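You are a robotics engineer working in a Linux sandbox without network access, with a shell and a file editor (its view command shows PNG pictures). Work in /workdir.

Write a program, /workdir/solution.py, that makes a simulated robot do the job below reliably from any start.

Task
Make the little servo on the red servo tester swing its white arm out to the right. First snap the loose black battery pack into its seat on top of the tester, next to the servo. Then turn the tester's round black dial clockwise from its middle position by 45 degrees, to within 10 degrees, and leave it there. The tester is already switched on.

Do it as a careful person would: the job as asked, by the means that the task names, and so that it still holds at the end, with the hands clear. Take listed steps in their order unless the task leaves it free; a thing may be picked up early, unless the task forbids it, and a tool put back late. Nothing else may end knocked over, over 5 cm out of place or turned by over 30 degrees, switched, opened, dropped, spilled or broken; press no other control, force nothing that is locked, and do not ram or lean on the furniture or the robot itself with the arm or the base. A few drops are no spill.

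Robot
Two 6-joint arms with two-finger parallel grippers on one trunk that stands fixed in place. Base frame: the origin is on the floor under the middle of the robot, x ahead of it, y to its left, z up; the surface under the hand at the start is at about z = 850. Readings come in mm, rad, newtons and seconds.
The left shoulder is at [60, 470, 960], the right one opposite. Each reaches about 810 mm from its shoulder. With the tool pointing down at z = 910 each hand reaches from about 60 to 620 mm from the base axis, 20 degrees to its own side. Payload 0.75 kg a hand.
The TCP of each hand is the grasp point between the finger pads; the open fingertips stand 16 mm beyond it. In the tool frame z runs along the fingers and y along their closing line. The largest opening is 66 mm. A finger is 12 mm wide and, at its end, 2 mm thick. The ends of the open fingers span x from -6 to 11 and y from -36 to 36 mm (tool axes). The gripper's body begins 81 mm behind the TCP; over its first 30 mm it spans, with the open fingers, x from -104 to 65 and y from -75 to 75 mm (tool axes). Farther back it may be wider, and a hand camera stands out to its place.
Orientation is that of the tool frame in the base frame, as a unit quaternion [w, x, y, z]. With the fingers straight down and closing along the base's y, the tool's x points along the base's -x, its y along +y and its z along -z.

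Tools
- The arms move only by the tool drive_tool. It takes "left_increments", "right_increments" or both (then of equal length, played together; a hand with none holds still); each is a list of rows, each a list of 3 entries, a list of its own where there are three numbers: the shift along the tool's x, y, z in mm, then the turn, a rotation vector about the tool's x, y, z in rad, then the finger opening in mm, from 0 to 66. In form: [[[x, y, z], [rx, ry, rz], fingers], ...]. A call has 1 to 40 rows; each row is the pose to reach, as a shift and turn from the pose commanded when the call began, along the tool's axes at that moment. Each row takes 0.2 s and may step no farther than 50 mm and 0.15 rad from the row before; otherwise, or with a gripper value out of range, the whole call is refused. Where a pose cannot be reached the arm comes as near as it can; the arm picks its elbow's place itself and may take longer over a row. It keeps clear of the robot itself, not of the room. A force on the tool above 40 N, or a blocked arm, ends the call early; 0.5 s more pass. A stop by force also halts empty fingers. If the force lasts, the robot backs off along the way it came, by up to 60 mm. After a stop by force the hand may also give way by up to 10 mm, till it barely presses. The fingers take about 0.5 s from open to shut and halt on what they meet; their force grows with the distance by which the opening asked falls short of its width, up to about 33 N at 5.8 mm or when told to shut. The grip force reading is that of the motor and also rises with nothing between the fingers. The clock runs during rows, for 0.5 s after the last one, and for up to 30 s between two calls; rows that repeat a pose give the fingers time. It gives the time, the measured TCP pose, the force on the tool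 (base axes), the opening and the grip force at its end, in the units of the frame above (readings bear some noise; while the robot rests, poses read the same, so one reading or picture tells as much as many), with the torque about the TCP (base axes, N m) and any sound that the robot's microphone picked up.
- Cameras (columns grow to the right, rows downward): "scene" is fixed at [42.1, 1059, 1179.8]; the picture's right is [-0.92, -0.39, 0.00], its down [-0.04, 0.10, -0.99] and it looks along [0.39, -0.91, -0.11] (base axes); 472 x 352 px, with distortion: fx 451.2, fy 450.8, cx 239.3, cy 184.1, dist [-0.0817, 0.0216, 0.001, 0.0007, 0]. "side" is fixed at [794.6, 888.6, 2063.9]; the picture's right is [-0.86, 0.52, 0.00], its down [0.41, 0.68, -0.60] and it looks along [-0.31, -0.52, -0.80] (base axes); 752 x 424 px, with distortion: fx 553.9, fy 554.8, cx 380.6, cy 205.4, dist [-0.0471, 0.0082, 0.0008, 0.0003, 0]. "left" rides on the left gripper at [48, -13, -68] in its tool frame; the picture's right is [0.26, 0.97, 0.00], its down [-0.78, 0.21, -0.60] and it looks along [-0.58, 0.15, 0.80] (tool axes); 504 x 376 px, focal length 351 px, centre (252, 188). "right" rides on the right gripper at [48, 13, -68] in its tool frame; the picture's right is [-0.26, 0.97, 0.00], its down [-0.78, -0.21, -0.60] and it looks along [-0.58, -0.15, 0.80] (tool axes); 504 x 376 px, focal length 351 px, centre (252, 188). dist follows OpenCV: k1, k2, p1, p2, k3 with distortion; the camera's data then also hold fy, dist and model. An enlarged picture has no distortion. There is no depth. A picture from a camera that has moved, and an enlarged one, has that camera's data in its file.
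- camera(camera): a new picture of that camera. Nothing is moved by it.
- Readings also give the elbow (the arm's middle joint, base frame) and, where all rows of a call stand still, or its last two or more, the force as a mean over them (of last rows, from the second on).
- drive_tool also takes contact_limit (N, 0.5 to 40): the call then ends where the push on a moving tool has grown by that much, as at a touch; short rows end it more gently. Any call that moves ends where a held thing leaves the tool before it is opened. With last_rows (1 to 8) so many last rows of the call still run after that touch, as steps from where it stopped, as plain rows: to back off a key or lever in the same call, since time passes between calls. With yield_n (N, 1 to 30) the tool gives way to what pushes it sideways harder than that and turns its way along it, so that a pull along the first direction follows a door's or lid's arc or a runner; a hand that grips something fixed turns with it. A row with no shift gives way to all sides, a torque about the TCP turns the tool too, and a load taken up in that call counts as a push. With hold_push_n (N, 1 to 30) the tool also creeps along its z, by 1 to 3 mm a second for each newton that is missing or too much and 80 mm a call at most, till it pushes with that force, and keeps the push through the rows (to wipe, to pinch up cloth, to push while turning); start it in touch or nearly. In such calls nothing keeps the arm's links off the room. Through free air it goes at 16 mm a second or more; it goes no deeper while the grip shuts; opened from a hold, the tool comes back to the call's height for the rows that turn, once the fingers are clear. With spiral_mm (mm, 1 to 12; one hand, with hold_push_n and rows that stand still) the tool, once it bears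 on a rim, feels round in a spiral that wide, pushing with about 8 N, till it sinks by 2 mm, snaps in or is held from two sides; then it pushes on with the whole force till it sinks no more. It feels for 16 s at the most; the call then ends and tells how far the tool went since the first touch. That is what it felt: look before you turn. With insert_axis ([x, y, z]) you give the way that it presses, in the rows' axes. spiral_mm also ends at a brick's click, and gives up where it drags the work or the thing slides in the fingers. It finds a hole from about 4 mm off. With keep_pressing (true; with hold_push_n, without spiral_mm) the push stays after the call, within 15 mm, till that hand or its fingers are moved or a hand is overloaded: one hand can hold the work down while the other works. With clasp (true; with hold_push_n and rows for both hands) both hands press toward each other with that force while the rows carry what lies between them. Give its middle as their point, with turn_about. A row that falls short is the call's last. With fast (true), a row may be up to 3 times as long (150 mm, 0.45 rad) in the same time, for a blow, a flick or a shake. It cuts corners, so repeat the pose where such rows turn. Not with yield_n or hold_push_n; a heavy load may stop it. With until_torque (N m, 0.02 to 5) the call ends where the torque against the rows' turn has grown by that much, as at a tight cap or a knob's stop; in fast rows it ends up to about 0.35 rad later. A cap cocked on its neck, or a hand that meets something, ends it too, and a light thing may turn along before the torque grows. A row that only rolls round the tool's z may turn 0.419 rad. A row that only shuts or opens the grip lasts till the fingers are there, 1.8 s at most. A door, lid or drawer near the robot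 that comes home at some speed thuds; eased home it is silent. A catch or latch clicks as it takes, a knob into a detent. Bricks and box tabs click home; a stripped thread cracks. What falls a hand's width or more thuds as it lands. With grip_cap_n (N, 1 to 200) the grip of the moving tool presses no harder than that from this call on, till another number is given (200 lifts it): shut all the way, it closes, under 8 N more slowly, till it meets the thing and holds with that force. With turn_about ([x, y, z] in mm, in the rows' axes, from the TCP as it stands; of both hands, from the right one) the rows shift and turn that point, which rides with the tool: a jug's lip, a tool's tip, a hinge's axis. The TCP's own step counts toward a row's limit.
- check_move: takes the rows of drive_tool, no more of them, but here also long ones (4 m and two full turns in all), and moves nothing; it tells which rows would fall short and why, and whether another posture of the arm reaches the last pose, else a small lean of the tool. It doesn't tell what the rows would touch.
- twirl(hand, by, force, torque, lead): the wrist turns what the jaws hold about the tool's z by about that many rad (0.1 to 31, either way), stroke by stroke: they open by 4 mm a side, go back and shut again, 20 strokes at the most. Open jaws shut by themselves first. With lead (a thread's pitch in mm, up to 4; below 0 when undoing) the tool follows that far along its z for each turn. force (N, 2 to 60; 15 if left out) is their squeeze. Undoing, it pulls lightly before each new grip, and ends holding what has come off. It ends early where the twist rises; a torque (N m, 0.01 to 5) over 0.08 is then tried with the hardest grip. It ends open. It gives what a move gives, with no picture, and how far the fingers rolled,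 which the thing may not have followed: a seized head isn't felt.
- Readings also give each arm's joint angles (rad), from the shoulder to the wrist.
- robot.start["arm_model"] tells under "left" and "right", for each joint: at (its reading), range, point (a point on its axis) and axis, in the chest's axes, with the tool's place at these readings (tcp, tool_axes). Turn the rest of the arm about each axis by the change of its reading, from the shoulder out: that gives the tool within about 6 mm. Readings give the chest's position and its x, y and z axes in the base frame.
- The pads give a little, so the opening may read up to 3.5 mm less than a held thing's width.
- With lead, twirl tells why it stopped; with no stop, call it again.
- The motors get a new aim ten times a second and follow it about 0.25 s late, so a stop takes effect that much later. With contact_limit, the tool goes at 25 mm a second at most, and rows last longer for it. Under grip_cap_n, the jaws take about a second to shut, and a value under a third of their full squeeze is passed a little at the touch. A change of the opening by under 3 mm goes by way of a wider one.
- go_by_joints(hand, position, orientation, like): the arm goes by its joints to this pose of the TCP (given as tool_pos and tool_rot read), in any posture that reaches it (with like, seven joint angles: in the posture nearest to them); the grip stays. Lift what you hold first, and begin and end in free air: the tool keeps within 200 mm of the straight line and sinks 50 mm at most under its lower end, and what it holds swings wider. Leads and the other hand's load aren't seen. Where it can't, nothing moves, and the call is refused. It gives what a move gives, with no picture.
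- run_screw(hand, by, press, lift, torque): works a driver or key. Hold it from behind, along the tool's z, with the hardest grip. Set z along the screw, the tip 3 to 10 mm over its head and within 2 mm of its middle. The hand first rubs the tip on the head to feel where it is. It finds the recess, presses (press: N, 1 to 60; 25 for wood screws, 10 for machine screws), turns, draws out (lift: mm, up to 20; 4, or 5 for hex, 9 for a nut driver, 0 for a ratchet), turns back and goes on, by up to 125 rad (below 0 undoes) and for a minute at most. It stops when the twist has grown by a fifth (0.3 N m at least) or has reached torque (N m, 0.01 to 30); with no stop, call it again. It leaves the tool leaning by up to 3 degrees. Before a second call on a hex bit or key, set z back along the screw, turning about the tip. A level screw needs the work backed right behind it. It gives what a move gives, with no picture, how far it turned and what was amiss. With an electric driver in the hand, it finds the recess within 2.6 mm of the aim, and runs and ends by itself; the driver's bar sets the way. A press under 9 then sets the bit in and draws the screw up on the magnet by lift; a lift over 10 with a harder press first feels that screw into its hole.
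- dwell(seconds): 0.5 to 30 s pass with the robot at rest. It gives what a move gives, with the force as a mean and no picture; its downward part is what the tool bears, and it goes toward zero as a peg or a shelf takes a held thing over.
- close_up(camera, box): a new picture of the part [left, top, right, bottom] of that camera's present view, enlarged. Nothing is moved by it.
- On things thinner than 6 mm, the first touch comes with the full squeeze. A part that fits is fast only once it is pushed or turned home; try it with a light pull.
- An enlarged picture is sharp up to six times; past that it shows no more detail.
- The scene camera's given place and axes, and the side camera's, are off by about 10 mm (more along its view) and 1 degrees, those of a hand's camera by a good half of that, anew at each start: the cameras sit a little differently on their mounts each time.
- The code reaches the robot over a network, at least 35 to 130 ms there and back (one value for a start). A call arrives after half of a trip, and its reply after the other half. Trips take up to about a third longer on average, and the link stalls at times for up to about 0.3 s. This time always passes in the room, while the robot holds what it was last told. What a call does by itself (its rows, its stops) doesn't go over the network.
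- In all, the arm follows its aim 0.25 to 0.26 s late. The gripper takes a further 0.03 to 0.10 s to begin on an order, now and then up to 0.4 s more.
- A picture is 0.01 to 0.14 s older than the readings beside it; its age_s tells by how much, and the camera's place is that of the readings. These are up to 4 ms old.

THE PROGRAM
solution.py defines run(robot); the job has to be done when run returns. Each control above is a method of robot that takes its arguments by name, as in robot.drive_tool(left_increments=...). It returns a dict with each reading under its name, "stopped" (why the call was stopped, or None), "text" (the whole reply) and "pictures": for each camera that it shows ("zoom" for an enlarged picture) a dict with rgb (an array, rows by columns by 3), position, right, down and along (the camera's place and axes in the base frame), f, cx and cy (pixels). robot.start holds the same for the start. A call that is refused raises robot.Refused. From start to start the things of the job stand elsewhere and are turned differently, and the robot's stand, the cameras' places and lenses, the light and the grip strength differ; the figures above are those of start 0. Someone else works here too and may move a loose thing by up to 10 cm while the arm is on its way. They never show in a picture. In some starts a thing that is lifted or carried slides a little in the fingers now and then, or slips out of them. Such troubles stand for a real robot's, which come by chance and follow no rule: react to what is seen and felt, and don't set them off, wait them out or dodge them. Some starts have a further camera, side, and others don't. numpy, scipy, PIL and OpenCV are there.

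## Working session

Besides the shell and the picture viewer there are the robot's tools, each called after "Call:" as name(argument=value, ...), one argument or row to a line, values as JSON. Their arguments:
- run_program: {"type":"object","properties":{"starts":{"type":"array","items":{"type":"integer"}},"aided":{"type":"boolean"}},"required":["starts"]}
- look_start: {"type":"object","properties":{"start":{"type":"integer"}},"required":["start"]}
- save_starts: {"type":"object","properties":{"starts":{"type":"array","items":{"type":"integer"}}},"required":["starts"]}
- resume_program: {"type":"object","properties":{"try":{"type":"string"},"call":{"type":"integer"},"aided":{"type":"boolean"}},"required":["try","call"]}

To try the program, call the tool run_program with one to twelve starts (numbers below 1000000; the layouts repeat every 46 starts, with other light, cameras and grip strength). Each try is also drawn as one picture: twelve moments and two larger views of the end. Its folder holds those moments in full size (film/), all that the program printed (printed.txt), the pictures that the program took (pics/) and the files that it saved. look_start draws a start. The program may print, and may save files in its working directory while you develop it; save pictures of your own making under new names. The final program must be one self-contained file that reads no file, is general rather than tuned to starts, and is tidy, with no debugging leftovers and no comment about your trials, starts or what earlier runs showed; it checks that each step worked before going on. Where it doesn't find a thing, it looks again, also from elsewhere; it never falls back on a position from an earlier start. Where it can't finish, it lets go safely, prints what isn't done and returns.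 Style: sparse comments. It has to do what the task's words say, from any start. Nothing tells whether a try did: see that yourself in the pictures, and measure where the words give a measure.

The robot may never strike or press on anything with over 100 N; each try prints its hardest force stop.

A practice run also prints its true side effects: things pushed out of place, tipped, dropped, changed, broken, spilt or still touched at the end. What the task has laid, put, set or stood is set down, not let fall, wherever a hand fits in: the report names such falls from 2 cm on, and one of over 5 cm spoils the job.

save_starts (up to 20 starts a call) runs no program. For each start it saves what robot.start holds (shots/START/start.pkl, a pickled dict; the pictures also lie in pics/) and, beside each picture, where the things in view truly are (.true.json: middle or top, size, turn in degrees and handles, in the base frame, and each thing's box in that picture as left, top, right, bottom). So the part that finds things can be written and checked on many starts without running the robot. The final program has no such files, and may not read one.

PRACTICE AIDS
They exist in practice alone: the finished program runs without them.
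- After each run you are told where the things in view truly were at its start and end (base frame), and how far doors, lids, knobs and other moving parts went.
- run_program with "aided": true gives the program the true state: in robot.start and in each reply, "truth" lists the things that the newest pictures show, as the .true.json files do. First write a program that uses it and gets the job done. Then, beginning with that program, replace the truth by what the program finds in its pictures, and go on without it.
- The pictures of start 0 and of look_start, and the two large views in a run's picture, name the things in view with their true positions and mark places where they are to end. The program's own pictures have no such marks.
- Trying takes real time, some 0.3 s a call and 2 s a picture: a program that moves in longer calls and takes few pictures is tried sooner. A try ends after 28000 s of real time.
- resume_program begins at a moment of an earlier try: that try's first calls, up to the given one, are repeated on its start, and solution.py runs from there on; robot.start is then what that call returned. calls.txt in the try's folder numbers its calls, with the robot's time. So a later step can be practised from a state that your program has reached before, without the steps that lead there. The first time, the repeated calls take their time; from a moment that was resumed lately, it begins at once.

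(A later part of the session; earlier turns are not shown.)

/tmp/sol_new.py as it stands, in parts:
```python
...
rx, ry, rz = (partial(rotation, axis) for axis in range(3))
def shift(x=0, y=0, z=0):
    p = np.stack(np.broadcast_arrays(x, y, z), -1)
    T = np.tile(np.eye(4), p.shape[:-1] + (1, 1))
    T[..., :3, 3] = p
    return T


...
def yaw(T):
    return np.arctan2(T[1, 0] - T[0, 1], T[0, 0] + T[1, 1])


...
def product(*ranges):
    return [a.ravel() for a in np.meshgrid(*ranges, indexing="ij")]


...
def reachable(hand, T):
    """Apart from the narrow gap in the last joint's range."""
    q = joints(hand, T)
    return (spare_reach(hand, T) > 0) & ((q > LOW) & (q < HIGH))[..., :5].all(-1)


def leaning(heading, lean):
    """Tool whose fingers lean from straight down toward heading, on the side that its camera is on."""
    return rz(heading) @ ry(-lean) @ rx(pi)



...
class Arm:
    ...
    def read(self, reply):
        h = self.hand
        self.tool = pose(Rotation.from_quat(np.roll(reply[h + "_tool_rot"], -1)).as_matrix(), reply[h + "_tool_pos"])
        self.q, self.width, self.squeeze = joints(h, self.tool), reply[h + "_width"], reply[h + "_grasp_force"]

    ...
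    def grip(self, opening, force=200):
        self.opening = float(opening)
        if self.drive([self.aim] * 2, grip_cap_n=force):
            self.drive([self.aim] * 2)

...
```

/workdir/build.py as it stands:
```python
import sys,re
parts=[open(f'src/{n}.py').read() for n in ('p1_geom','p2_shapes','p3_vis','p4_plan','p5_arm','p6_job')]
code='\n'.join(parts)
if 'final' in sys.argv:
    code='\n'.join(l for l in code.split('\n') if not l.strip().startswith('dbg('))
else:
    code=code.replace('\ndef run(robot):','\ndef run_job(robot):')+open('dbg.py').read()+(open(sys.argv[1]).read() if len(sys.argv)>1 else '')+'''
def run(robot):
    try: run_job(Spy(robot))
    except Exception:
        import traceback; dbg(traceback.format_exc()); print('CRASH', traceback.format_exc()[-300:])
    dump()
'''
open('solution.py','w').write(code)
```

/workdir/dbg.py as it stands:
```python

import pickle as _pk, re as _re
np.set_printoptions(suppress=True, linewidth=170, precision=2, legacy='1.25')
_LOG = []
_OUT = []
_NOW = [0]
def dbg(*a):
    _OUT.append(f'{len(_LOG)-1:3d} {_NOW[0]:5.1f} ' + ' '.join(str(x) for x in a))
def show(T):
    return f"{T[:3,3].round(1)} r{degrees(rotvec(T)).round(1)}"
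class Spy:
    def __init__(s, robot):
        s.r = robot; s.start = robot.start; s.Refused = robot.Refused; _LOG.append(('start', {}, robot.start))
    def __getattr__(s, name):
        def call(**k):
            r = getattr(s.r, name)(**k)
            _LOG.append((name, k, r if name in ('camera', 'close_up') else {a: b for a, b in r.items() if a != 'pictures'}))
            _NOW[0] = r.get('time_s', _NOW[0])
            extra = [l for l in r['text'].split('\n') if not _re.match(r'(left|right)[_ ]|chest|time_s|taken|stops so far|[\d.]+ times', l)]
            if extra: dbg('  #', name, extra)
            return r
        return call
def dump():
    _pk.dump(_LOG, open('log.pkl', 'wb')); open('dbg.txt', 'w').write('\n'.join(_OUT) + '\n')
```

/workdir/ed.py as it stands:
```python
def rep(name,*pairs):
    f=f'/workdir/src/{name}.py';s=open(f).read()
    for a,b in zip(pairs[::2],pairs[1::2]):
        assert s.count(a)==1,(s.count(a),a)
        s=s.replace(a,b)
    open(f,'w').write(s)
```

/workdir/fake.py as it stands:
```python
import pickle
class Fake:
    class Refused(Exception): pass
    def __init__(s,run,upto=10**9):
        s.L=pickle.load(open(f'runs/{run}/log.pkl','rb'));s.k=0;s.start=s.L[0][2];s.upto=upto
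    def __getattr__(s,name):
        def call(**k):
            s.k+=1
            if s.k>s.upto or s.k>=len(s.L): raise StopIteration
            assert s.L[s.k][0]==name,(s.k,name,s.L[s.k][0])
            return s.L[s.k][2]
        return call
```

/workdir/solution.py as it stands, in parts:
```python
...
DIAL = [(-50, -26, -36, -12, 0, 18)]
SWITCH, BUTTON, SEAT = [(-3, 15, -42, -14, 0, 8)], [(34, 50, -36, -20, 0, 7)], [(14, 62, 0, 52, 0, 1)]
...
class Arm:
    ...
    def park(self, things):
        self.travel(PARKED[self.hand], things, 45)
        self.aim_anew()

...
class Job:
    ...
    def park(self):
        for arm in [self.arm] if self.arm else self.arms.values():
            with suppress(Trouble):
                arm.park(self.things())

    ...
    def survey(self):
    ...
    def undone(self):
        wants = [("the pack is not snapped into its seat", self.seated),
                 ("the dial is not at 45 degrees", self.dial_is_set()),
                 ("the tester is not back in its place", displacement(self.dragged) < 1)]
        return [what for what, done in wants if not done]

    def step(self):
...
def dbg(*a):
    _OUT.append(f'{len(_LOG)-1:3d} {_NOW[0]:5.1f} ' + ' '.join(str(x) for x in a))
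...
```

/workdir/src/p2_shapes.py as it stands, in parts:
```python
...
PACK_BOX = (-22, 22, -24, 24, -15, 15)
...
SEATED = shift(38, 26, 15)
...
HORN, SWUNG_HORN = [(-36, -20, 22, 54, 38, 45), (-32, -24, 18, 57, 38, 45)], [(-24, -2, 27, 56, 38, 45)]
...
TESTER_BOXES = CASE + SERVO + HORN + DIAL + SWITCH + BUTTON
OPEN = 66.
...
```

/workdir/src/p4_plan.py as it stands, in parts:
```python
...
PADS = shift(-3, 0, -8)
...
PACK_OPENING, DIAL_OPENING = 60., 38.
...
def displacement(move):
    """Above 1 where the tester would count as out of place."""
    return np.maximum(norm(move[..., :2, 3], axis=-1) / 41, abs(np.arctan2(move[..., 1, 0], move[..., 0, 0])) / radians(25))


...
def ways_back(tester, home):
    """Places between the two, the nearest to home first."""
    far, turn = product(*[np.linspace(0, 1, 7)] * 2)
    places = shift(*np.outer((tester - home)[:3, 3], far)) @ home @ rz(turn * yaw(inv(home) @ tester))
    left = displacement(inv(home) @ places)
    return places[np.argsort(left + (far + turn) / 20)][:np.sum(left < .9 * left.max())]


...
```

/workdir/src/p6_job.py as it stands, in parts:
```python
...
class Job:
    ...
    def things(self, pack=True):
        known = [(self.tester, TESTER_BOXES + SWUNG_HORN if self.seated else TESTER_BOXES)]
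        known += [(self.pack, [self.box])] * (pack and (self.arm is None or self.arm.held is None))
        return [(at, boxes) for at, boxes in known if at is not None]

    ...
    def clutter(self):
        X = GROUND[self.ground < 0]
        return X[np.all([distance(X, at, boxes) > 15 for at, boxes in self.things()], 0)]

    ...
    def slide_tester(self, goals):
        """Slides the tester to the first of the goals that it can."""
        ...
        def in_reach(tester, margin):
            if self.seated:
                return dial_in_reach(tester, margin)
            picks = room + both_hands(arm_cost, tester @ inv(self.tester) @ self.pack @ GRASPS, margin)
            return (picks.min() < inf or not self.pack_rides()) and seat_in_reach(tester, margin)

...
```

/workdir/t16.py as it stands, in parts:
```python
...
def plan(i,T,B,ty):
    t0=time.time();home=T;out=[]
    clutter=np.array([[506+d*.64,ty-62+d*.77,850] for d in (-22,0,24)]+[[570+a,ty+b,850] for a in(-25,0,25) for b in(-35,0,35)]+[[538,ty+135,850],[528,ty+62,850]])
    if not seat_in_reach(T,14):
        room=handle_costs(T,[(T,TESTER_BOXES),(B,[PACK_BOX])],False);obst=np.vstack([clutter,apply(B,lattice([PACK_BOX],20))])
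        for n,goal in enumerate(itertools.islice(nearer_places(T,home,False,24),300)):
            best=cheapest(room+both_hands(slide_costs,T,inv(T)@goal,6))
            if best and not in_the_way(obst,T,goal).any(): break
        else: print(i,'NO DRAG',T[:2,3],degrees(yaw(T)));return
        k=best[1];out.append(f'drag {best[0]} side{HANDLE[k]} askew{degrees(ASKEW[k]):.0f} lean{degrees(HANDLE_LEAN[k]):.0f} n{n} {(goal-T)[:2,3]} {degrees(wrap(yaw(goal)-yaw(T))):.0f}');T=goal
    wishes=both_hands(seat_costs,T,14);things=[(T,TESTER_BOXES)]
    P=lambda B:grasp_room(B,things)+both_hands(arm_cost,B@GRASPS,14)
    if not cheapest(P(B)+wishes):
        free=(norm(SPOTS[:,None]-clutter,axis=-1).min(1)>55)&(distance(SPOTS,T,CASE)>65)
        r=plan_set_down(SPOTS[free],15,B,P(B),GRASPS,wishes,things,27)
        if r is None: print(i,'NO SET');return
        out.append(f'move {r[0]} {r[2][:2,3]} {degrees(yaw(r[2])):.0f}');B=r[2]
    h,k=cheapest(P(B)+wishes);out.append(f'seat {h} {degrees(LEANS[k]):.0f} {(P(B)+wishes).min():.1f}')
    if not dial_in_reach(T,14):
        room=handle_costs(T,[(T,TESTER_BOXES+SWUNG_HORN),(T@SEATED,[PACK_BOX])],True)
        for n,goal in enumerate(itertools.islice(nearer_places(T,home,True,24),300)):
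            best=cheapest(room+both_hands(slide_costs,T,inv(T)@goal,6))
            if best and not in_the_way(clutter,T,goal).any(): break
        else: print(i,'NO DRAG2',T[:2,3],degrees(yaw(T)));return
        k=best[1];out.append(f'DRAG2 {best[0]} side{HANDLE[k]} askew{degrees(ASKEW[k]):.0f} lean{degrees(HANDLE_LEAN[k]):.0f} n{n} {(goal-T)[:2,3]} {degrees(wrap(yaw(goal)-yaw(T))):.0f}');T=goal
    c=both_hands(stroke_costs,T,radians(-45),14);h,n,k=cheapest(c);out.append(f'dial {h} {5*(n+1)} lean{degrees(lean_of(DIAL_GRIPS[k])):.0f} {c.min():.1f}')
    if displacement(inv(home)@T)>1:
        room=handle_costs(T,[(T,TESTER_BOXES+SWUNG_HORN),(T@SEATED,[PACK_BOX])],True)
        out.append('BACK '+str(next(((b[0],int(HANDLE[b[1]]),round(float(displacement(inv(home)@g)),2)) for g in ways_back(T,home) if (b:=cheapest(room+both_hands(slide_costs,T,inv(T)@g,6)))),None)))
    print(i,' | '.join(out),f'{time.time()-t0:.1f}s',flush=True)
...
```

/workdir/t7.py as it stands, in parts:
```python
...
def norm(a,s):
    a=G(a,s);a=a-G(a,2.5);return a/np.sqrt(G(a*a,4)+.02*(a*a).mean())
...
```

View /workdir/v/a.png

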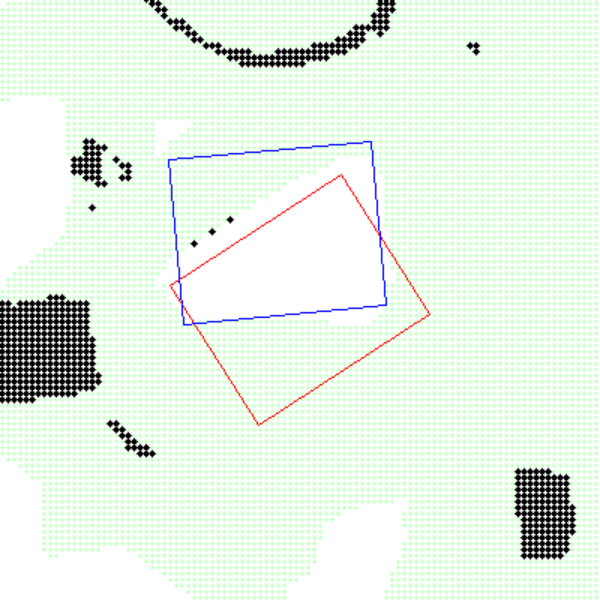

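```bash
cd /workdir && python3 - <<'E'
from ed import rep
rep('p4_plan','''# The tester is slid by its servo or by the seated pack: x and z of the grip, its heading, the opening.
HANDLES = np.array([(-51, 29, 0, 50), (-38, 29, -90, OPEN), (-38, 29, 90, OPEN),
                    *[(38, 15, heading, PACK_OPENING) for heading in (0, 90, 180, 270)]])
HANDLE, ASKEW, HANDLE_LEAN = product(range(len(HANDLES)), radians(np.arange(-30, 31, 7.5)), radians(range(12, 55, 6)))
# Unless the servo is gripped lengthwise, the closing fingers turn the tester square to them.
SLIDE_GRIPS, SLIDE_HOLDS = (shift(HANDLES[HANDLE, 0], 26, HANDLES[HANDLE, 1])
                            @ leaning(radians(HANDLES[HANDLE, 2]) + askew, HANDLE_LEAN) @ PADS
                            for askew in (ASKEW, ASKEW * np.isin(HANDLE, (1, 2))))
SLIDE_OPENINGS, BY_PACK = HANDLES[HANDLE, 3], HANDLE > 2
''','''# The tester is slid by its servo, by the seated pack or by a push on a wall: the fingers' place, heading and opening.
HANDLES = np.array([(-51, 26, 29, 0, 50), (-38, 26, 29, -90, OPEN), (-38, 26, 29, 90, OPEN),
                    *[(38, 26, 15, heading, PACK_OPENING) for heading in (0, 90, 180, 270)],
                    (-78, 0, -9, 0, OPEN), (0, -65, -9, 90, OPEN), (78, 0, -9, 180, OPEN), (0, 65, -9, 270, OPEN)])
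HANDLE, ASKEW, HANDLE_LEAN = product(range(len(HANDLES)), radians(np.arange(-30, 31, 7.5)), radians(range(12, 55, 6)))
BY_PACK, BY_WALL = np.isin(HANDLE, range(3, 7)), HANDLE > 6
HANDLE_AT, SLIDE_OPENINGS = shift(*HANDLES[HANDLE, :3].T) @ rz(radians(HANDLES[HANDLE, 3])), HANDLES[HANDLE, 4]
SLIDE_GRIPS = HANDLE_AT @ shift(-9 * BY_WALL) @ leaning(ASKEW, HANDLE_LEAN) @ PADS
# Unless the servo is gripped lengthwise, the fingers turn the tester square to them.
SLIDE_HOLDS = HANDLE_AT @ leaning(ASKEW * np.isin(HANDLE, (1, 2)), HANDLE_LEAN) @ PADS
''','''    far, turn = product(*[np.linspace(0, 1, 7)] * 2)
    places = shift(*np.outer((tester - home)[:3, 3], far)) @ home @ rz(turn * yaw(inv(home) @ tester))
    left = displacement(inv(home) @ places)
    return places[np.argsort(left + (far + turn) / 20)][:np.sum(left < .9 * left.max())]


def handle_costs(tester, things, seated):
    cost = np.where(BY_PACK, 1. if seated else inf, 0)
''','''    far, aside, turn = product(np.linspace(0, 1, 7), np.linspace(-.4, .4, 5), np.linspace(0, 1, 7))
    (x, y), now = (tester - home)[:2, 3], inv(home) @ tester
    places = shift(far * x - aside * y, far * y + aside * x) @ home @ rz(turn * yaw(now))
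    left = displacement(inv(home) @ places)
    order = np.argsort(left + (far + abs(aside) + turn) / 20)
    return places[order[left[order] < .9 * displacement(now)]]


def handle_costs(tester, things, by_pack):
    cost = np.select([BY_PACK & (not by_pack), BY_WALL & (ASKEW != 0), BY_PACK | BY_WALL], [inf, inf, 1.])
''','''def slide_costs(hand, tester, move, margin):
''','''def can_push(move):
    """For each handle, whether the force that this move takes acts on its wall between the fingertips."""
    ahead, aside, _ = (inv(HANDLE_AT @ rz(yaw(move) / 2))[:, :3, :3] @ move[:3, 3]).T
    moment = 48 ** 2 * yaw(move) + (norm(HANDLE_AT[:, :2, 3], axis=1) - 10) * aside
    return (abs(aside) < .4 * ahead) & (abs(moment) < 28 * ahead)


def slide_costs(hand, tester, move, margin):
''','''    return np.where((beyond < .2) & reachable(hand, way).all(0), cost, inf)
''','''    return np.where((beyond < .2) & reachable(hand, way).all(0) & (can_push(move) | ~BY_WALL), cost, inf)
''')
rep('p6_job','''TESTER_BOXES + SWUNG_HORN if self.seated else TESTER_BOXES)]
''','''TESTER_BOXES + SWUNG_HORN * (abs(self.dial or 0) > .1))]
''','''    def slide_tester(self, goals):
        """Slides the tester to the first of the goals that it can."""
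        room, obstacles = handle_costs(self.tester, self.things(), self.seated), self.clutter()
''','''    def slide_tester(self, goals, by_pack):
        """Slides the tester to the first of the goals that it can."""
        room, obstacles = handle_costs(self.tester, self.things(), by_pack), self.clutter()
''','''(1 if self.margin else 30)''','''(5 if self.margin else 30)''',
'''        arm.grip(0, 7 if BY_PACK[k] else 20)
''','''        arm.grip(OPEN * BY_WALL[k], 20)
''','''ways_back(self.tester, home))''','''ways_back(self.tester, home), by_pack=not self.margin)''',
'''return self.slide_tester(T for T in places if in_reach(T, self.margin + 10))''','''return self.slide_tester((T for T in places if in_reach(T, self.margin + 10)), by_pack=self.seated)''')
E
python3 build.py && sed -i 's/(T@SEATED,\[PACK_BOX\])\],True)\n        out.append(.BACK/X/' t16.py && python3 - <<'E'
s=open('/workdir/t16.py').read()
s=s.replace("""TESTER_BOXES+SWUNG_HORN),(T@SEATED,[PACK_BOX])],True)
        out.append('BACK""","""TESTER_BOXES+SWUNG_HORN),(T@SEATED,[PACK_BOX])],False)
        out.append('BACK""").replace("""room=handle_costs(T,[(T,TESTER_BOXES+SWUNG_HORN),(T@SEATED,[PACK_BOX])],True)
        for n""","""room=handle_costs(T,[(T,TESTER_BOXES),(T@SEATED,[PACK_BOX])],True)
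        for n""").replace("int(HANDLE[b[1]]),round","int(HANDLE[b[1]]),round(degrees(HANDLE_LEAN[b[1]])),round")
open('/workdir/t16.py','w').write(s)
E
(python3 t16.py $(seq 0 17) > v/p1.txt &  python3 t16.py $(seq 18 35) > v/p2.txt; wait); cat v/p1.txt v/p2.txt | grep -i "drag\|NO" | sed 's/  */ /g' | cut -c1-230
```

```text
0 drag left side0 askew0 lean30 n0 [-20. 0.] -7 | seat right 42 1.9 | dial right 45 lean30 0.8 0.9s
1 drag left side2 askew-22 lean48 n0 [-50. 40.] -42 | seat left 42 1.4 | dial left 45 lean30 0.6 | BACK ('left', 0, 48, 0.0) 1.7s
4 drag left side2 askew-7 lean48 n3 [-50. 10.] -28 | move right [460. -80.] -120 | seat left 42 1.4 | dial left 45 lean36 1.4 | BACK ('left', 8, 36, 0.0) 3.3s
8 drag right side0 askew0 lean48 n0 [-30. -10.] -21 | seat right 42 2.1 | dial right 45 lean30 0.2 1.1s
9 drag left side0 askew0 lean24 n0 [-20. 10.] 0 | move right [420. -80.] -75 | seat left 30 0.8 | dial left 45 lean36 0.9 2.5s
12 drag right side0 askew0 lean24 n0 [-40. -40.] 7 | seat right 30 1.5 | dial right 45 lean30 0.5 | BACK ('right', 0, 30, 0.0) 2.0s
14 drag right side2 askew30 lean54 n0 [0. 0.] -7 | seat right 42 1.4 | dial right 25 lean48 4.7 1.1s
15 drag right side0 askew0 lean30 n0 [-30. 30.] -7 | move right [ 340. -160.] 0 | seat left 42 1.7 | dial right 25 lean42 3.8 | BACK ('right', 0, 30, 0.0) 4.1s
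16 move right [ 460. -160.] -135 | seat right 30 0.4 | DRAG2 right side1 askew-7 lean30 n0 [-10. 0.] 7 | dial left 20 lean42 5.6 2.3s
17 drag left side0 askew0 lean24 n0 [-30. 10.] 0 | seat left 30 1.0 | dial left 45 lean36 1.0 0.8s
18 seat right 24 0.1 | DRAG2 right side5 askew0 lean24 n0 [-10. 10.] 7 | dial left 25 lean48 4.6 1.5s
20 move right [ 460. -160.] -150 | seat right 30 1.2 | DRAG2 right side1 askew-15 lean30 n0 [-50. -20.] -28 | dial right 25 lean24 4.5 | BACK ('right', 1, 30, 0.0) 8.8s
21 drag left side0 askew0 lean36 n0 [-20. -10.] -14 | seat right 42 2.0 | dial left 35 lean42 3.0 0.8s
22 drag left side2 askew0 lean42 n0 [-20. 20.] -14 | move right [460. -80.] -120 | seat left 42 1.2 | dial left 45 lean30 0.5 2.4s
28 drag right side2 askew0 lean48 n0 [-20. -20.] -21 | seat right 42 1.9 | dial right 45 lean36 0.7 0.8s
32 drag left side0 askew0 lean24 n0 [-40. 10.] 7 | seat left 30 1.7 | dial left 45 lean30 0.2 | BACK ('left', 0, 24, 0.0) 1.6s
34 drag left side0 askew-7 lean36 n0 [-40. -10.] -7 | seat right 42 2.4 | dial right 45 lean42 1.6 | BACK ('left', 0, 36, 0.0) 1.5s
35 move right [460. 0.] 0 | seat left 24 0.1 | DRAG2 left side6 askew0 lean24 n0 [-40. 10.] 28 | dial left 20 lean42 6.4 | BACK ('left', 1, 30, 0.0) 4.9s
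```

```bash
cd /workdir && cat > exp_push.py <<'E'

_hc = handle_costs
def handle_costs(tester, things, by_pack):
    return _hc(tester, things, by_pack) - 5 * BY_WALL
E
python3 build.py exp_push.py
```

```text
(no output)
```

Call:
run_program(
  starts=[265,142,153,139],
)

```text
start 265: the program ran to its end; ended at 160 s after 72 calls; force stops 0; side effects: none; picture: runs/027_start265/film.png
truly, at the start (base frame, mm): servo tester middle [644.0, 176.0, 884.0], turned 90.0 degrees; servo angle dial middle [668.0, 138.0, 889.0], turned to -0.0 degrees (shut -90.0, open 90.0); battery pack middle [450.0, 0.0, 865.0], turned -90.0 degrees; jumper wire middle [506.0, 278.0, 852.0], turned 50.0 degrees; servo horn middle [610.0, 148.0, 921.0], turned to -0.0 degrees (shut -92.0, open 92.0); practice board middle [570.0, 340.0, 858.0], turned -86.0 degrees; servo tester switch middle [672.0, 182.0, 882.0], turned to 12.0 degrees (shut -12.0, open 12.0); sweep button middle [672.0, 218.0, 883.0], slid to -0.0 (shut 0.0, open 3.0); flux brush middle [538.0, 475.0, 866.0], turned -32.0 degrees
truly, at the end (base frame, mm): servo tester middle [645.0, 176.0, 884.0], turned 89.0 degrees; servo angle dial middle [668.0, 137.0, 889.0], turned to 0.0 degrees (shut -90.0, open 90.0); servo horn middle [611.0, 148.0, 921.0], turned to 0.0 degrees (shut -92.0, open 92.0); battery pack middle [619.0, 214.0, 896.0], turned 89.0 degrees; sweep button middle [673.0, 217.0, 883.0], slid to -0.0 (shut 0.0, open 3.0); servo tester switch middle [673.0, 181.0, 882.0], turned to 12.0 degrees (shut -12.0, open 12.0); practice board middle [570.0, 340.0, 858.0], turned -86.0 degrees; jumper wire middle [506.0, 278.0, 852.0], turned 50.0 degrees; three-way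 terminal block middle [628.0, 365.0, 857.0], turned -62.0 degrees; soldering station cord middle [862.0, 184.0, 866.0]; flux brush middle [538.0, 475.0, 866.0], turned -32.0 degrees; tied wire coil middle [695.0, 468.0, 855.0], turned -50.0 degrees; soldering iron cord middle [722.0, 470.0, 859.0]; soldering station switch middle [911.0, 380.0, 924.0], turned to -12.0 degrees (shut -12.0, open 12.0); relays drawer middle [969.0, 9.0, 1157.0], slid to 0.0 (shut 0.0, open 118.0); fifth-lowest-row far-left drawer middle [969.0, 9.0, 1112.0], slid to 0.0 (shut 0.0, open 118.0)
truly, parts that move: servo angle dial turns from -90 (shut) to 90 (open) degrees: -0 at the start, -0 to -0 on the way, 0 at the end; servo horn turns from -92 (shut) to 92 (open) degrees: -0 at the start, -0 to -0 on the way, 0 at the end; servo tester switch turns from -12 (shut) to 12 (open) degrees: 12 at the start, 12 to 12 on the way, 12 at the end; sweep button slides from 0 (shut) to 3 (open) mm: -0 at the start, -0 to -0 on the way, -0 at the end; alcohol dispenser dish slides from 0 (shut) to 7 (open) mm: -0 at the start, -0 to -0 on the way, -0 at the end; gears drawer slides from 0 (shut) to 118 (open) mm: 0 at the start, 0 to 0 on the way, 0 at the end; terminals drawer slides from 0 (shut) to 118 (open) mm: 0 at the start, 0 to 0 on the way, 0 at the end; fifth-lowest-row third-from-left drawer slides from 0 (shut) to 118 (open) mm: 0 at the start, 0 to 0 on the way, 0 at the end
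CRASH      ~~~~~~~~~~~^^^^^^^
  File "solution.py", line 1061, in things
    known = [(self.tester, TESTER_BOXES + SWUNG_HORN * (abs(self.dial or 0) > .1))]
                                          ~~~~~~~~~~~^~~~~~~~~~~~~~~~~~~~~~~~~~~~
TypeError: can't multiply sequence by non-int of type 'numpy.bool'

start 142: the program ran to its end; ended at 228 s after 89 calls; force stops 0; side effects: servo tester was pushed out of place; picture: runs/027_start142/film.png
truly, at the start (base frame, mm): servo tester middle [683.0, 114.0, 884.0], turned -83.0 degrees; servo angle dial middle [655.0, 149.0, 889.0], turned to -0.0 degrees (shut -90.0, open 90.0); battery pack middle [450.0, -100.0, 865.0], turned -90.0 degrees; jumper wire middle [506.0, 178.0, 852.0], turned 50.0 degrees; jumper wire middle [528.0, 302.0, 852.0], turned -55.0 degrees; practice board middle [570.0, 240.0, 858.0], turned -86.0 degrees; flux brush middle [538.0, 375.0, 866.0], turned -32.0 degrees; jumper wire middle [569.0, 329.0, 852.0], turned -15.0 degrees; alcohol dispenser dish middle [550.0, 450.0, 950.0], slid to -0.0 (shut 0.0, open 7.0); three-way terminal block middle [628.0, 265.0, 857.0], turned -62.0 degrees; servo tester switch middle [656.0, 105.0, 882.0], turned to 12.0 degrees (shut -12.0, open 12.0); alcohol dispenser middle [550.0, 450.0, 894.0], turned -90.0 degrees; sweep button middle [660.0, 69.0, 883.0], slid to -0.0 (shut 0.0, open 3.0); servo horn middle [713.0, 146.0, 921.0], turned to -0.0 degrees (shut -92.0, open 92.0)
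truly, at the end (base frame, mm): servo tester middle [630.0, 121.0, 884.0], turned -112.0 degrees; servo angle dial middle [622.0, 165.0, 889.0], turned to -0.0 degrees (shut -90.0, open 90.0); servo horn middle [671.0, 134.0, 921.0], turned to 0.0 degrees (shut -92.0, open 92.0); servo tester switch middle [602.0, 126.0, 882.0], turned to 12.0 degrees (shut -12.0, open 12.0); battery pack middle [639.0, 76.0, 896.0], turned -112.0 degrees; sweep button middle [588.0, 92.0, 883.0], slid to -0.0 (shut 0.0, open 3.0); practice board middle [570.0, 240.0, 858.0], turned -86.0 degrees; jumper wire middle [506.0, 178.0, 852.0], turned 50.0 degrees; three-way terminal block middle [628.0, 265.0, 857.0], turned -62.0 degrees; jumper wire middle [528.0, 302.0, 852.0], turned -55.0 degrees; jumper wire middle [569.0, 329.0, 852.0], turned -15.0 degrees; alcohol dispenser dish middle [550.0, 450.0, 950.0], slid to -0.0 (shut 0.0, open 7.0); flux brush middle [538.0, 375.0, 866.0], turned -32.0 degrees; tied wire coil middle [695.0, 368.0, 855.0], turned -50.0 degrees; soldering iron cord middle [722.0, 370.0, 859.0]; alcohol dispenser middle [550.0, 450.0, 894.0], turned -90.0 degrees
truly, parts that move: servo angle dial turns from -90 (shut) to 90 (open) degrees: -0 at the start, -0 to -0 on the way, -0 at the end; alcohol dispenser dish slides from 0 (shut) to 7 (open) mm: -0 at the start, -0 to -0 on the way, -0 at the end; servo tester switch turns from -12 (shut) to 12 (open) degrees: 12 at the start, 12 to 12 on the way, 12 at the end; sweep button slides from 0 (shut) to 3 (open) mm: -0 at the start, -0 to -0 on the way, -0 at the end; servo horn turns from -92 (shut) to 92 (open) degrees: -0 at the start, -0 to -0 on the way, 0 at the end; vise crank turns from 0 (shut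) to 3960 (open) degrees: 0 at the start, 0 to 0 on the way, 0 at the end; relays drawer slides from 0 (shut) to 118 (open) mm: 0 at the start, 0 to 0 on the way, 0 at the end; second-lowest-row far-left drawer slides from 0 (shut) to 118 (open) mm: 0 at the start, 0 to 0 on the way, 0 at the end
CRASH      ~~~~~~~~~~~^^^^^^^
  File "solution.py", line 1061, in things
    known = [(self.tester, TESTER_BOXES + SWUNG_HORN * (abs(self.dial or 0) > .1))]
                                          ~~~~~~~~~~~^~~~~~~~~~~~~~~~~~~~~~~~~~~~
TypeError: can't multiply sequence by non-int of type 'numpy.bool'

start 153: the program ran to its end; ended at 192 s after 83 calls; force stops 0; side effects: none; picture: runs/027_start153/film.png
truly, at the start (base frame, mm): servo tester middle [627.0, -69.0, 884.0], turned 67.0 degrees; servo angle dial middle [634.0, -113.0, 889.0], turned to -0.0 degrees (shut -90.0, open 90.0); battery pack middle [450.0, -250.0, 865.0], turned -90.0 degrees; jumper wire middle [506.0, 28.0, 852.0], turned 50.0 degrees; servo horn middle [585.0, -82.0, 921.0], turned to -0.0 degrees (shut -92.0, open 92.0); jumper wire middle [529.0, 151.0, 852.0], turned -55.0 degrees; practice board middle [570.0, 90.0, 858.0], turned -86.0 degrees; flux brush middle [538.0, 225.0, 866.0], turned -32.0 degrees; jumper wire middle [569.0, 179.0, 852.0], turned -15.0 degrees; alcohol dispenser dish middle [550.0, 300.0, 950.0], slid to -0.0 (shut 0.0, open 7.0); servo tester switch middle [655.0, -74.0, 882.0], turned to 12.0 degrees (shut -12.0, open 12.0); three-way terminal block middle [628.0, 115.0, 857.0], turned -62.0 degrees; alcohol dispenser middle [550.0, 300.0, 894.0], turned -90.0 degrees; sweep button middle [669.0, -41.0, 883.0], slid to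 -0.0 (shut 0.0, open 3.0)
truly, at the end (base frame, mm): servo tester middle [590.0, -48.0, 884.0], turned 66.0 degrees; servo angle dial middle [596.0, -93.0, 889.0], turned to -0.0 degrees (shut -90.0, open 90.0); servo horn middle [548.0, -60.0, 921.0], turned to -0.0 degrees (shut -92.0, open 92.0); battery pack middle [582.0, -3.0, 896.0], turned 66.0 degrees; sweep button middle [633.0, -22.0, 883.0], slid to -0.0 (shut 0.0, open 3.0); servo tester switch middle [618.0, -54.0, 882.0], turned to 12.0 degrees (shut -12.0, open 12.0); jumper wire middle [506.0, 28.0, 852.0], turned 50.0 degrees; practice board middle [570.0, 90.0, 858.0], turned -86.0 degrees; three-way terminal block middle [628.0, 115.0, 857.0], turned -62.0 degrees; jumper wire middle [569.0, 179.0, 852.0], turned -15.0 degrees; flux brush middle [538.0, 225.0, 866.0], turned -32.0 degrees; alcohol dispenser dish middle [550.0, 300.0, 950.0], slid to -0.0 (shut 0.0, open 7.0); alcohol dispenser middle [550.0, 300.0, 894.0], turned -90.0 degrees; tied wire coil middle [695.0, 218.0, 855.0], turned -50.0 degrees; soldering iron cord middle [722.0, 220.0, 859.0]; soldering station cord middle [862.0, -67.0, 866.0]
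truly, parts that move: servo angle dial turns from -90 (shut) to 90 (open) degrees: -0 at the start, -0 to -0 on the way, -0 at the end; servo horn turns from -92 (shut) to 92 (open) degrees: -0 at the start, -0 to -0 on the way, -0 at the end; alcohol dispenser dish slides from 0 (shut) to 7 (open) mm: -0 at the start, -0 to -0 on the way, -0 at the end; servo tester switch turns from -12 (shut) to 12 (open) degrees: 12 at the start, 12 to 12 on the way, 12 at the end; sweep button slides from 0 (shut) to 3 (open) mm: -0 at the start, -0 to -0 on the way, -0 at the end; vise crank turns from 0 (shut) to 3960 (open) degrees: 0 at the start, 0 to 0 on the way, 0 at the end; vise jaw slides from 0 (shut) to 44 (open) mm: 0 at the start, 0 to 0 on the way, 0 at the end
CRASH      ~~~~~~~~~~~^^^^^^^
  File "solution.py", line 1061, in things
    known = [(self.tester, TESTER_BOXES + SWUNG_HORN * (abs(self.dial or 0) > .1))]
                                          ~~~~~~~~~~~^~~~~~~~~~~~~~~~~~~~~~~~~~~~
TypeError: can't multiply sequence by non-int of type 'numpy.bool'

start 139: the program ran to its end; ended at 183 s after 89 calls; force stops 2, the hardest at 40 N; side effects: servo tester was pushed out of place; picture: runs/027_start139/film.png
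truly, at the start (base frame, mm): servo tester middle [704.0, 179.0, 884.0], turned -43.0 degrees; servo angle dial middle [660.0, 187.0, 889.0], turned to -0.0 degrees (shut -90.0, open 90.0); battery pack middle [500.0, 50.0, 865.0], turned -90.0 degrees; jumper wire middle [556.0, 328.0, 852.0], turned 50.0 degrees
truly, at the end (base frame, mm): servo tester middle [635.0, 214.0, 884.0], turned -15.0 degrees; servo angle dial middle [592.0, 200.0, 889.0], turned to -0.0 degrees (shut -90.0, open 90.0); servo horn middle [617.0, 253.0, 921.0], turned to -0.0 degrees (shut -92.0, open 92.0); battery pack middle [678.0, 229.0, 896.0], turned -15.0 degrees; servo tester switch middle [634.0, 185.0, 882.0], turned to 12.0 degrees (shut -12.0, open 12.0); sweep button middle [668.0, 176.0, 883.0], slid to -0.0 (shut 0.0, open 3.0); jumper wire middle [556.0, 328.0, 852.0], turned 50.0 degrees; practice board middle [620.0, 390.0, 858.0], turned -86.0 degrees; three-way terminal block middle [678.0, 415.0, 857.0], turned -62.0 degrees; soldering station cord middle [912.0, 238.0, 866.0]; tied wire coil middle [745.0, 518.0, 855.0], turned -50.0 degrees; soldering iron cord middle [772.0, 520.0, 859.0]
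truly, parts that move: servo angle dial turns from -90 (shut) to 90 (open) degrees: -0 at the start, -0 to -0 on the way, -0 at the end; sweep button slides from 0 (shut) to 3 (open) mm: -0 at the start, -0 to -0 on the way, -0 at the end; servo tester switch turns from -12 (shut) to 12 (open) degrees: 12 at the start, 12 to 12 on the way, 12 at the end; servo horn turns from -92 (shut) to 92 (open) degrees: -0 at the start, -0 to -0 on the way, -0 at the end; soldering station switch turns from -12 (shut) to 12 (open) degrees: -12 at the start, -12 to -12 on the way, -12 at the end; fourth-lowest-row far-left drawer slides from 0 (shut) to 118 (open) mm: 0 at the start, 0 to 0 on the way, 0 at the end; relays drawer slides from 0 (shut) to 118 (open) mm: 0 at the start, 0 to 0 on the way, 0 at the end; fifth-lowest-row far-left drawer slides from 0 (shut) to 118 (open) mm: 0 at the start, 0 to 0 on the way, 0 at the end
CRASH      ~~~~~~~~~~~^^^^^^^
  File "solution.py", line 1061, in things
    known = [(self.tester, TESTER_BOXES + SWUNG_HORN * (abs(self.dial or 0) > .1))]
                                          ~~~~~~~~~~~^~~~~~~~~~~~~~~~~~~~~~~~~~~~
TypeError: can't multiply sequence by non-int of type 'numpy.bool'
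```

```bash
cd /workdir && python3 - <<'E'
from ed import rep
rep('p6_job','''        known = [(self.tester, TESTER_BOXES + SWUNG_HORN * (abs(self.dial or 0) > .1))]
''','''        known = [(self.tester, TESTER_BOXES + SWUNG_HORN if abs(self.dial or 0) > .1 else TESTER_BOXES)]
''','''        except Trouble as trouble:
            dbg("TROUBLE", trouble)''','''        except (Trouble, ValueError, cv2.error) as trouble:
            dbg("TROUBLE", repr(trouble))''')
E
python3 build.py exp_push.py && cat > t41.py <<'E'
import sys
from solution import *
import solution
from fake import Fake
job=Job(Fake(sys.argv[1]));job.park()
try:
    while True:
        job.survey()
        if not job.undone(): break
        job.step()
except (StopIteration,AssertionError) as e: print('ended',repr(e))
print(*[l for l in solution._OUT if re.search('SLIDE|DIAL|SEAT',l)],sep='\n')
E
python3 t41.py 025_start93
```

```text
 -1   0.0 SLIDE ('left', 59) [-58.7 -23.6   0. ] r[-0.  0. 28.]
 -1   0.0 SLIDE ('left', 35) [-11.5   4.4   0. ] r[-0.  -0.  -0.3]
 -1   0.0 SEAT ('left', 8) 1.8
 -1   0.0 DIAL ('left', 8, 104) -45
 -1   0.0 SLIDE ('left', 151) [ 73.4 -18.2   0. ] r[ -0.   -0.  -28.2]
```

Call:
run_program(
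  starts=[311,188,199],
)

```text
start 311: the program ran to its end; ended at 417 s after 213 calls; force stops 0; side effects: none; picture: runs/028_start311/film.png
truly, at the start (base frame, mm): servo tester middle [644.0, 176.0, 884.0], turned 90.0 degrees; servo angle dial middle [668.0, 138.0, 889.0], turned to -0.0 degrees (shut -90.0, open 90.0); battery pack middle [450.0, 0.0, 865.0], turned -90.0 degrees; jumper wire middle [506.0, 278.0, 852.0], turned 50.0 degrees; servo horn middle [610.0, 148.0, 921.0], turned to -0.0 degrees (shut -92.0, open 92.0); practice board middle [570.0, 340.0, 858.0], turned -86.0 degrees; flux brush middle [538.0, 475.0, 866.0], turned -32.0 degrees; sweep button middle [672.0, 218.0, 883.0], slid to -0.0 (shut 0.0, open 3.0); three-way terminal block middle [628.0, 365.0, 857.0], turned -62.0 degrees; servo tester switch middle [672.0, 182.0, 882.0], turned to 12.0 degrees (shut -12.0, open 12.0); alcohol dispenser dish middle [550.0, 550.0, 950.0], slid to -0.0 (shut 0.0, open 7.0); alcohol dispenser middle [550.0, 550.0, 894.0], turned -90.0 degrees
truly, at the end (base frame, mm): servo tester middle [628.0, 190.0, 884.0], turned 102.0 degrees; servo angle dial middle [660.0, 158.0, 889.0], turned to 46.3 degrees (shut -90.0, open 90.0); alcohol dispenser dish middle [550.0, 550.0, 950.0], slid to -0.0 (shut 0.0, open 7.0); flux brush middle [538.0, 475.0, 866.0], turned -32.0 degrees; alcohol dispenser middle [550.0, 550.0, 894.0], turned -90.0 degrees; jumper wire middle [529.0, 401.0, 852.0], turned -55.0 degrees; jumper wire middle [506.0, 278.0, 852.0], turned 50.0 degrees; practice board middle [570.0, 340.0, 858.0], turned -86.0 degrees; printed block middle [555.0, 672.0, 863.0], turned -66.0 degrees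; three-way terminal block middle [628.0, 365.0, 857.0], turned -62.0 degrees
truly, parts that move: servo angle dial turns from -90 (shut) to 90 (open) degrees: -0 at the start, -1.6 to 46.3 on the way, 46.3 at the end; servo horn turns from -92 (shut) to 92 (open) degrees: -0 at the start, -0.8 to 45.9 on the way, 45.9 at the end; sweep button slides from 0 (shut) to 3 (open) mm: -0 at the start, -0 to -0 on the way, -0 at the end; servo tester switch turns from -12 (shut) to 12 (open) degrees: 12 at the start, 12 to 12 on the way, 12 at the end; alcohol dispenser dish slides from 0 (shut) to 7 (open) mm: -0 at the start, -0 to -0 on the way, -0 at the end; gears drawer slides from 0 (shut) to 118 (open) mm: 0 at the start, 0 to 0 on the way, 0 at the end; terminals drawer slides from 0 (shut) to 118 (open) mm: 0 at the start, 0 to 0 on the way, 0 at the end; fifth-lowest-row third-from-left drawer slides from 0 (shut) to 118 (open) mm: 0 at the start, 0 to 0 on the way, 0 at the end
Setback: the pack has come loose
Done.

start 188: the program ran to its end; ended at 425 s after 183 calls; force stops 0; side effects: none; picture: runs/028_start188/film.png
truly, at the start (base frame, mm): servo tester middle [683.0, 114.0, 884.0], turned -84.0 degrees; servo angle dial middle [655.0, 149.0, 889.0], turned to -0.0 degrees (shut -90.0, open 90.0); jumper wire middle [506.0, 178.0, 852.0], turned 50.0 degrees; battery pack middle [450.0, -100.0, 865.0], turned -90.0 degrees; jumper wire middle [529.0, 301.0, 852.0], turned -55.0 degrees; practice board middle [570.0, 240.0, 858.0], turned -86.0 degrees; flux brush middle [538.0, 375.0, 866.0], turned -32.0 degrees; jumper wire middle [569.0, 329.0, 852.0], turned -15.0 degrees; alcohol dispenser dish middle [550.0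, 450.0, 950.0], slid to -0.0 (shut 0.0, open 7.0); three-way terminal block middle [628.0, 265.0, 857.0], turned -62.0 degrees; servo tester switch middle [656.0, 105.0, 882.0], turned to 12.0 degrees (shut -12.0, open 12.0); alcohol dispenser middle [550.0, 450.0, 894.0], turned -90.0 degrees; sweep button middle [660.0, 69.0, 883.0], slid to -0.0 (shut 0.0, open 3.0); servo horn middle [713.0, 145.0, 921.0], turned to -0.0 degrees (shut -92.0, open 92.0)
truly, at the end (base frame, mm): servo tester middle [670.0, 95.0, 884.0], turned -94.0 degrees; servo angle dial middle [649.0, 134.0, 889.0], turned to 44.1 degrees (shut -90.0, open 90.0); alcohol dispenser dish middle [550.0, 450.0, 950.0], slid to -0.0 (shut 0.0, open 7.0); alcohol dispenser middle [550.0, 450.0, 894.0], turned -90.0 degrees; flux brush middle [538.0, 375.0, 866.0], turned -32.0 degrees; printed block middle [555.0, 572.0, 863.0], turned -66.0 degrees; jumper wire middle [529.0, 301.0, 852.0], turned -55.0 degrees; jumper wire middle [569.0, 329.0, 852.0], turned -15.0 degrees; vise crank middle [540.0, 683.0, 886.0], turned to 0.0 degrees (shut 0.0, open 3960.0); practice board middle [570.0, 240.0, 858.0], turned -86.0 degrees
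truly, parts that move: servo angle dial turns from -90 (shut) to 90 (open) degrees: -0 at the start, -0 to 51.9 on the way, 44.1 at the end; alcohol dispenser dish slides from 0 (shut) to 7 (open) mm: -0 at the start, -0 to -0 on the way, -0 at the end; servo tester switch turns from -12 (shut) to 12 (open) degrees: 12 at the start, 12 to 12 on the way, 12 at the end; sweep button slides from 0 (shut) to 3 (open) mm: -0 at the start, -0 to -0 on the way, -0 at the end; servo horn turns from -92 (shut) to 92 (open) degrees: -0 at the start, -0 to 51.5 on the way, 44.6 at the end; vise crank turns from 0 (shut) to 3960 (open) degrees: 0 at the start, 0 to 0 on the way, 0 at the end; relays drawer slides from 0 (shut) to 118 (open) mm: 0 at the start, 0 to 0 on the way, 0 at the end
Setback: a pose is out of the left arm's reach
Done.

start 199: the program ran to its end; ended at 460 s after 224 calls; force stops 0; side effects: none; picture: runs/028_start199/film.png
truly, at the start (base frame, mm): servo tester middle [627.0, -69.0, 884.0], turned 67.0 degrees; servo angle dial middle [634.0, -113.0, 889.0], turned to -0.0 degrees (shut -90.0, open 90.0); jumper wire middle [506.0, 28.0, 852.0], turned 50.0 degrees; battery pack middle [450.0, -250.0, 865.0], turned -90.0 degrees; jumper wire middle [529.0, 151.0, 852.0], turned -55.0 degrees; practice board middle [570.0, 90.0, 858.0], turned -86.0 degrees; servo horn middle [585.0, -82.0, 921.0], turned to -0.0 degrees (shut -92.0, open 92.0); flux brush middle [538.0, 225.0, 866.0], turned -32.0 degrees; jumper wire middle [569.0, 179.0, 852.0], turned -15.0 degrees; alcohol dispenser dish middle [550.0, 300.0, 950.0], slid to -0.0 (shut 0.0, open 7.0); alcohol dispenser middle [550.0, 300.0, 894.0], turned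 -90.0 degrees; three-way terminal block middle [628.0, 115.0, 857.0], turned -62.0 degrees; servo tester switch middle [655.0, -74.0, 882.0], turned to 12.0 degrees (shut -12.0, open 12.0); sweep button middle [669.0, -41.0, 883.0], slid to -0.0 (shut 0.0, open 3.0)
truly, at the end (base frame, mm): servo tester middle [588.0, -47.0, 884.0], turned 67.0 degrees; servo angle dial middle [595.0, -92.0, 889.0], turned to 46.9 degrees (shut -90.0, open 90.0); alcohol dispenser dish middle [550.0, 300.0, 950.0], slid to -0.0 (shut 0.0, open 7.0); vise crank middle [540.0, 533.0, 886.0], turned to 0.0 degrees (shut 0.0, open 3960.0); alcohol dispenser middle [550.0, 300.0, 894.0], turned -90.0 degrees; scrap cup middle [550.0, 670.0, 880.0], turned -90.0 degrees; vise jaw middle [630.0, 535.0, 885.0], slid to 0.0 (shut 0.0, open 44.0); flux brush middle [538.0, 225.0, 866.0], turned -32.0 degrees
truly, parts that move: servo angle dial turns from -90 (shut) to 90 (open) degrees: -0 at the start, -0 to 46.9 on the way, 46.9 at the end; servo horn turns from -92 (shut) to 92 (open) degrees: -0 at the start, -0 to 46.8 on the way, 46.8 at the end; alcohol dispenser dish slides from 0 (shut) to 7 (open) mm: -0 at the start, -0 to -0 on the way, -0 at the end; servo tester switch turns from -12 (shut) to 12 (open) degrees: 12 at the start, 12 to 12 on the way, 12 at the end; sweep button slides from 0 (shut) to 3 (open) mm: -0 at the start, -0 to -0 on the way, -0 at the end; vise crank turns from 0 (shut) to 3960 (open) degrees: 0 at the start, 0 to 0 on the way, 0 at the end; vise jaw slides from 0 (shut) to 44 (open) mm: 0 at the start, 0 to 0 on the way, 0 at the end; relays drawer slides from 0 (shut) to 118 (open) mm: 0 at the start, 0 to 0 on the way, 0 at the end
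Setback: the pack slipped out of the fingers
Setback: the tester is not where it was
Setback: no free way for the left arm
Setback: no free way for the left arm
Setback: no free way for the left arm
Setback: no free way for the left arm
Setback: no free way for the left arm
Setback: no free way for the left arm
Setback: the left hand finds no grip within reach
Not done: the tester is not back in its place (the left hand finds no grip within reach)
```

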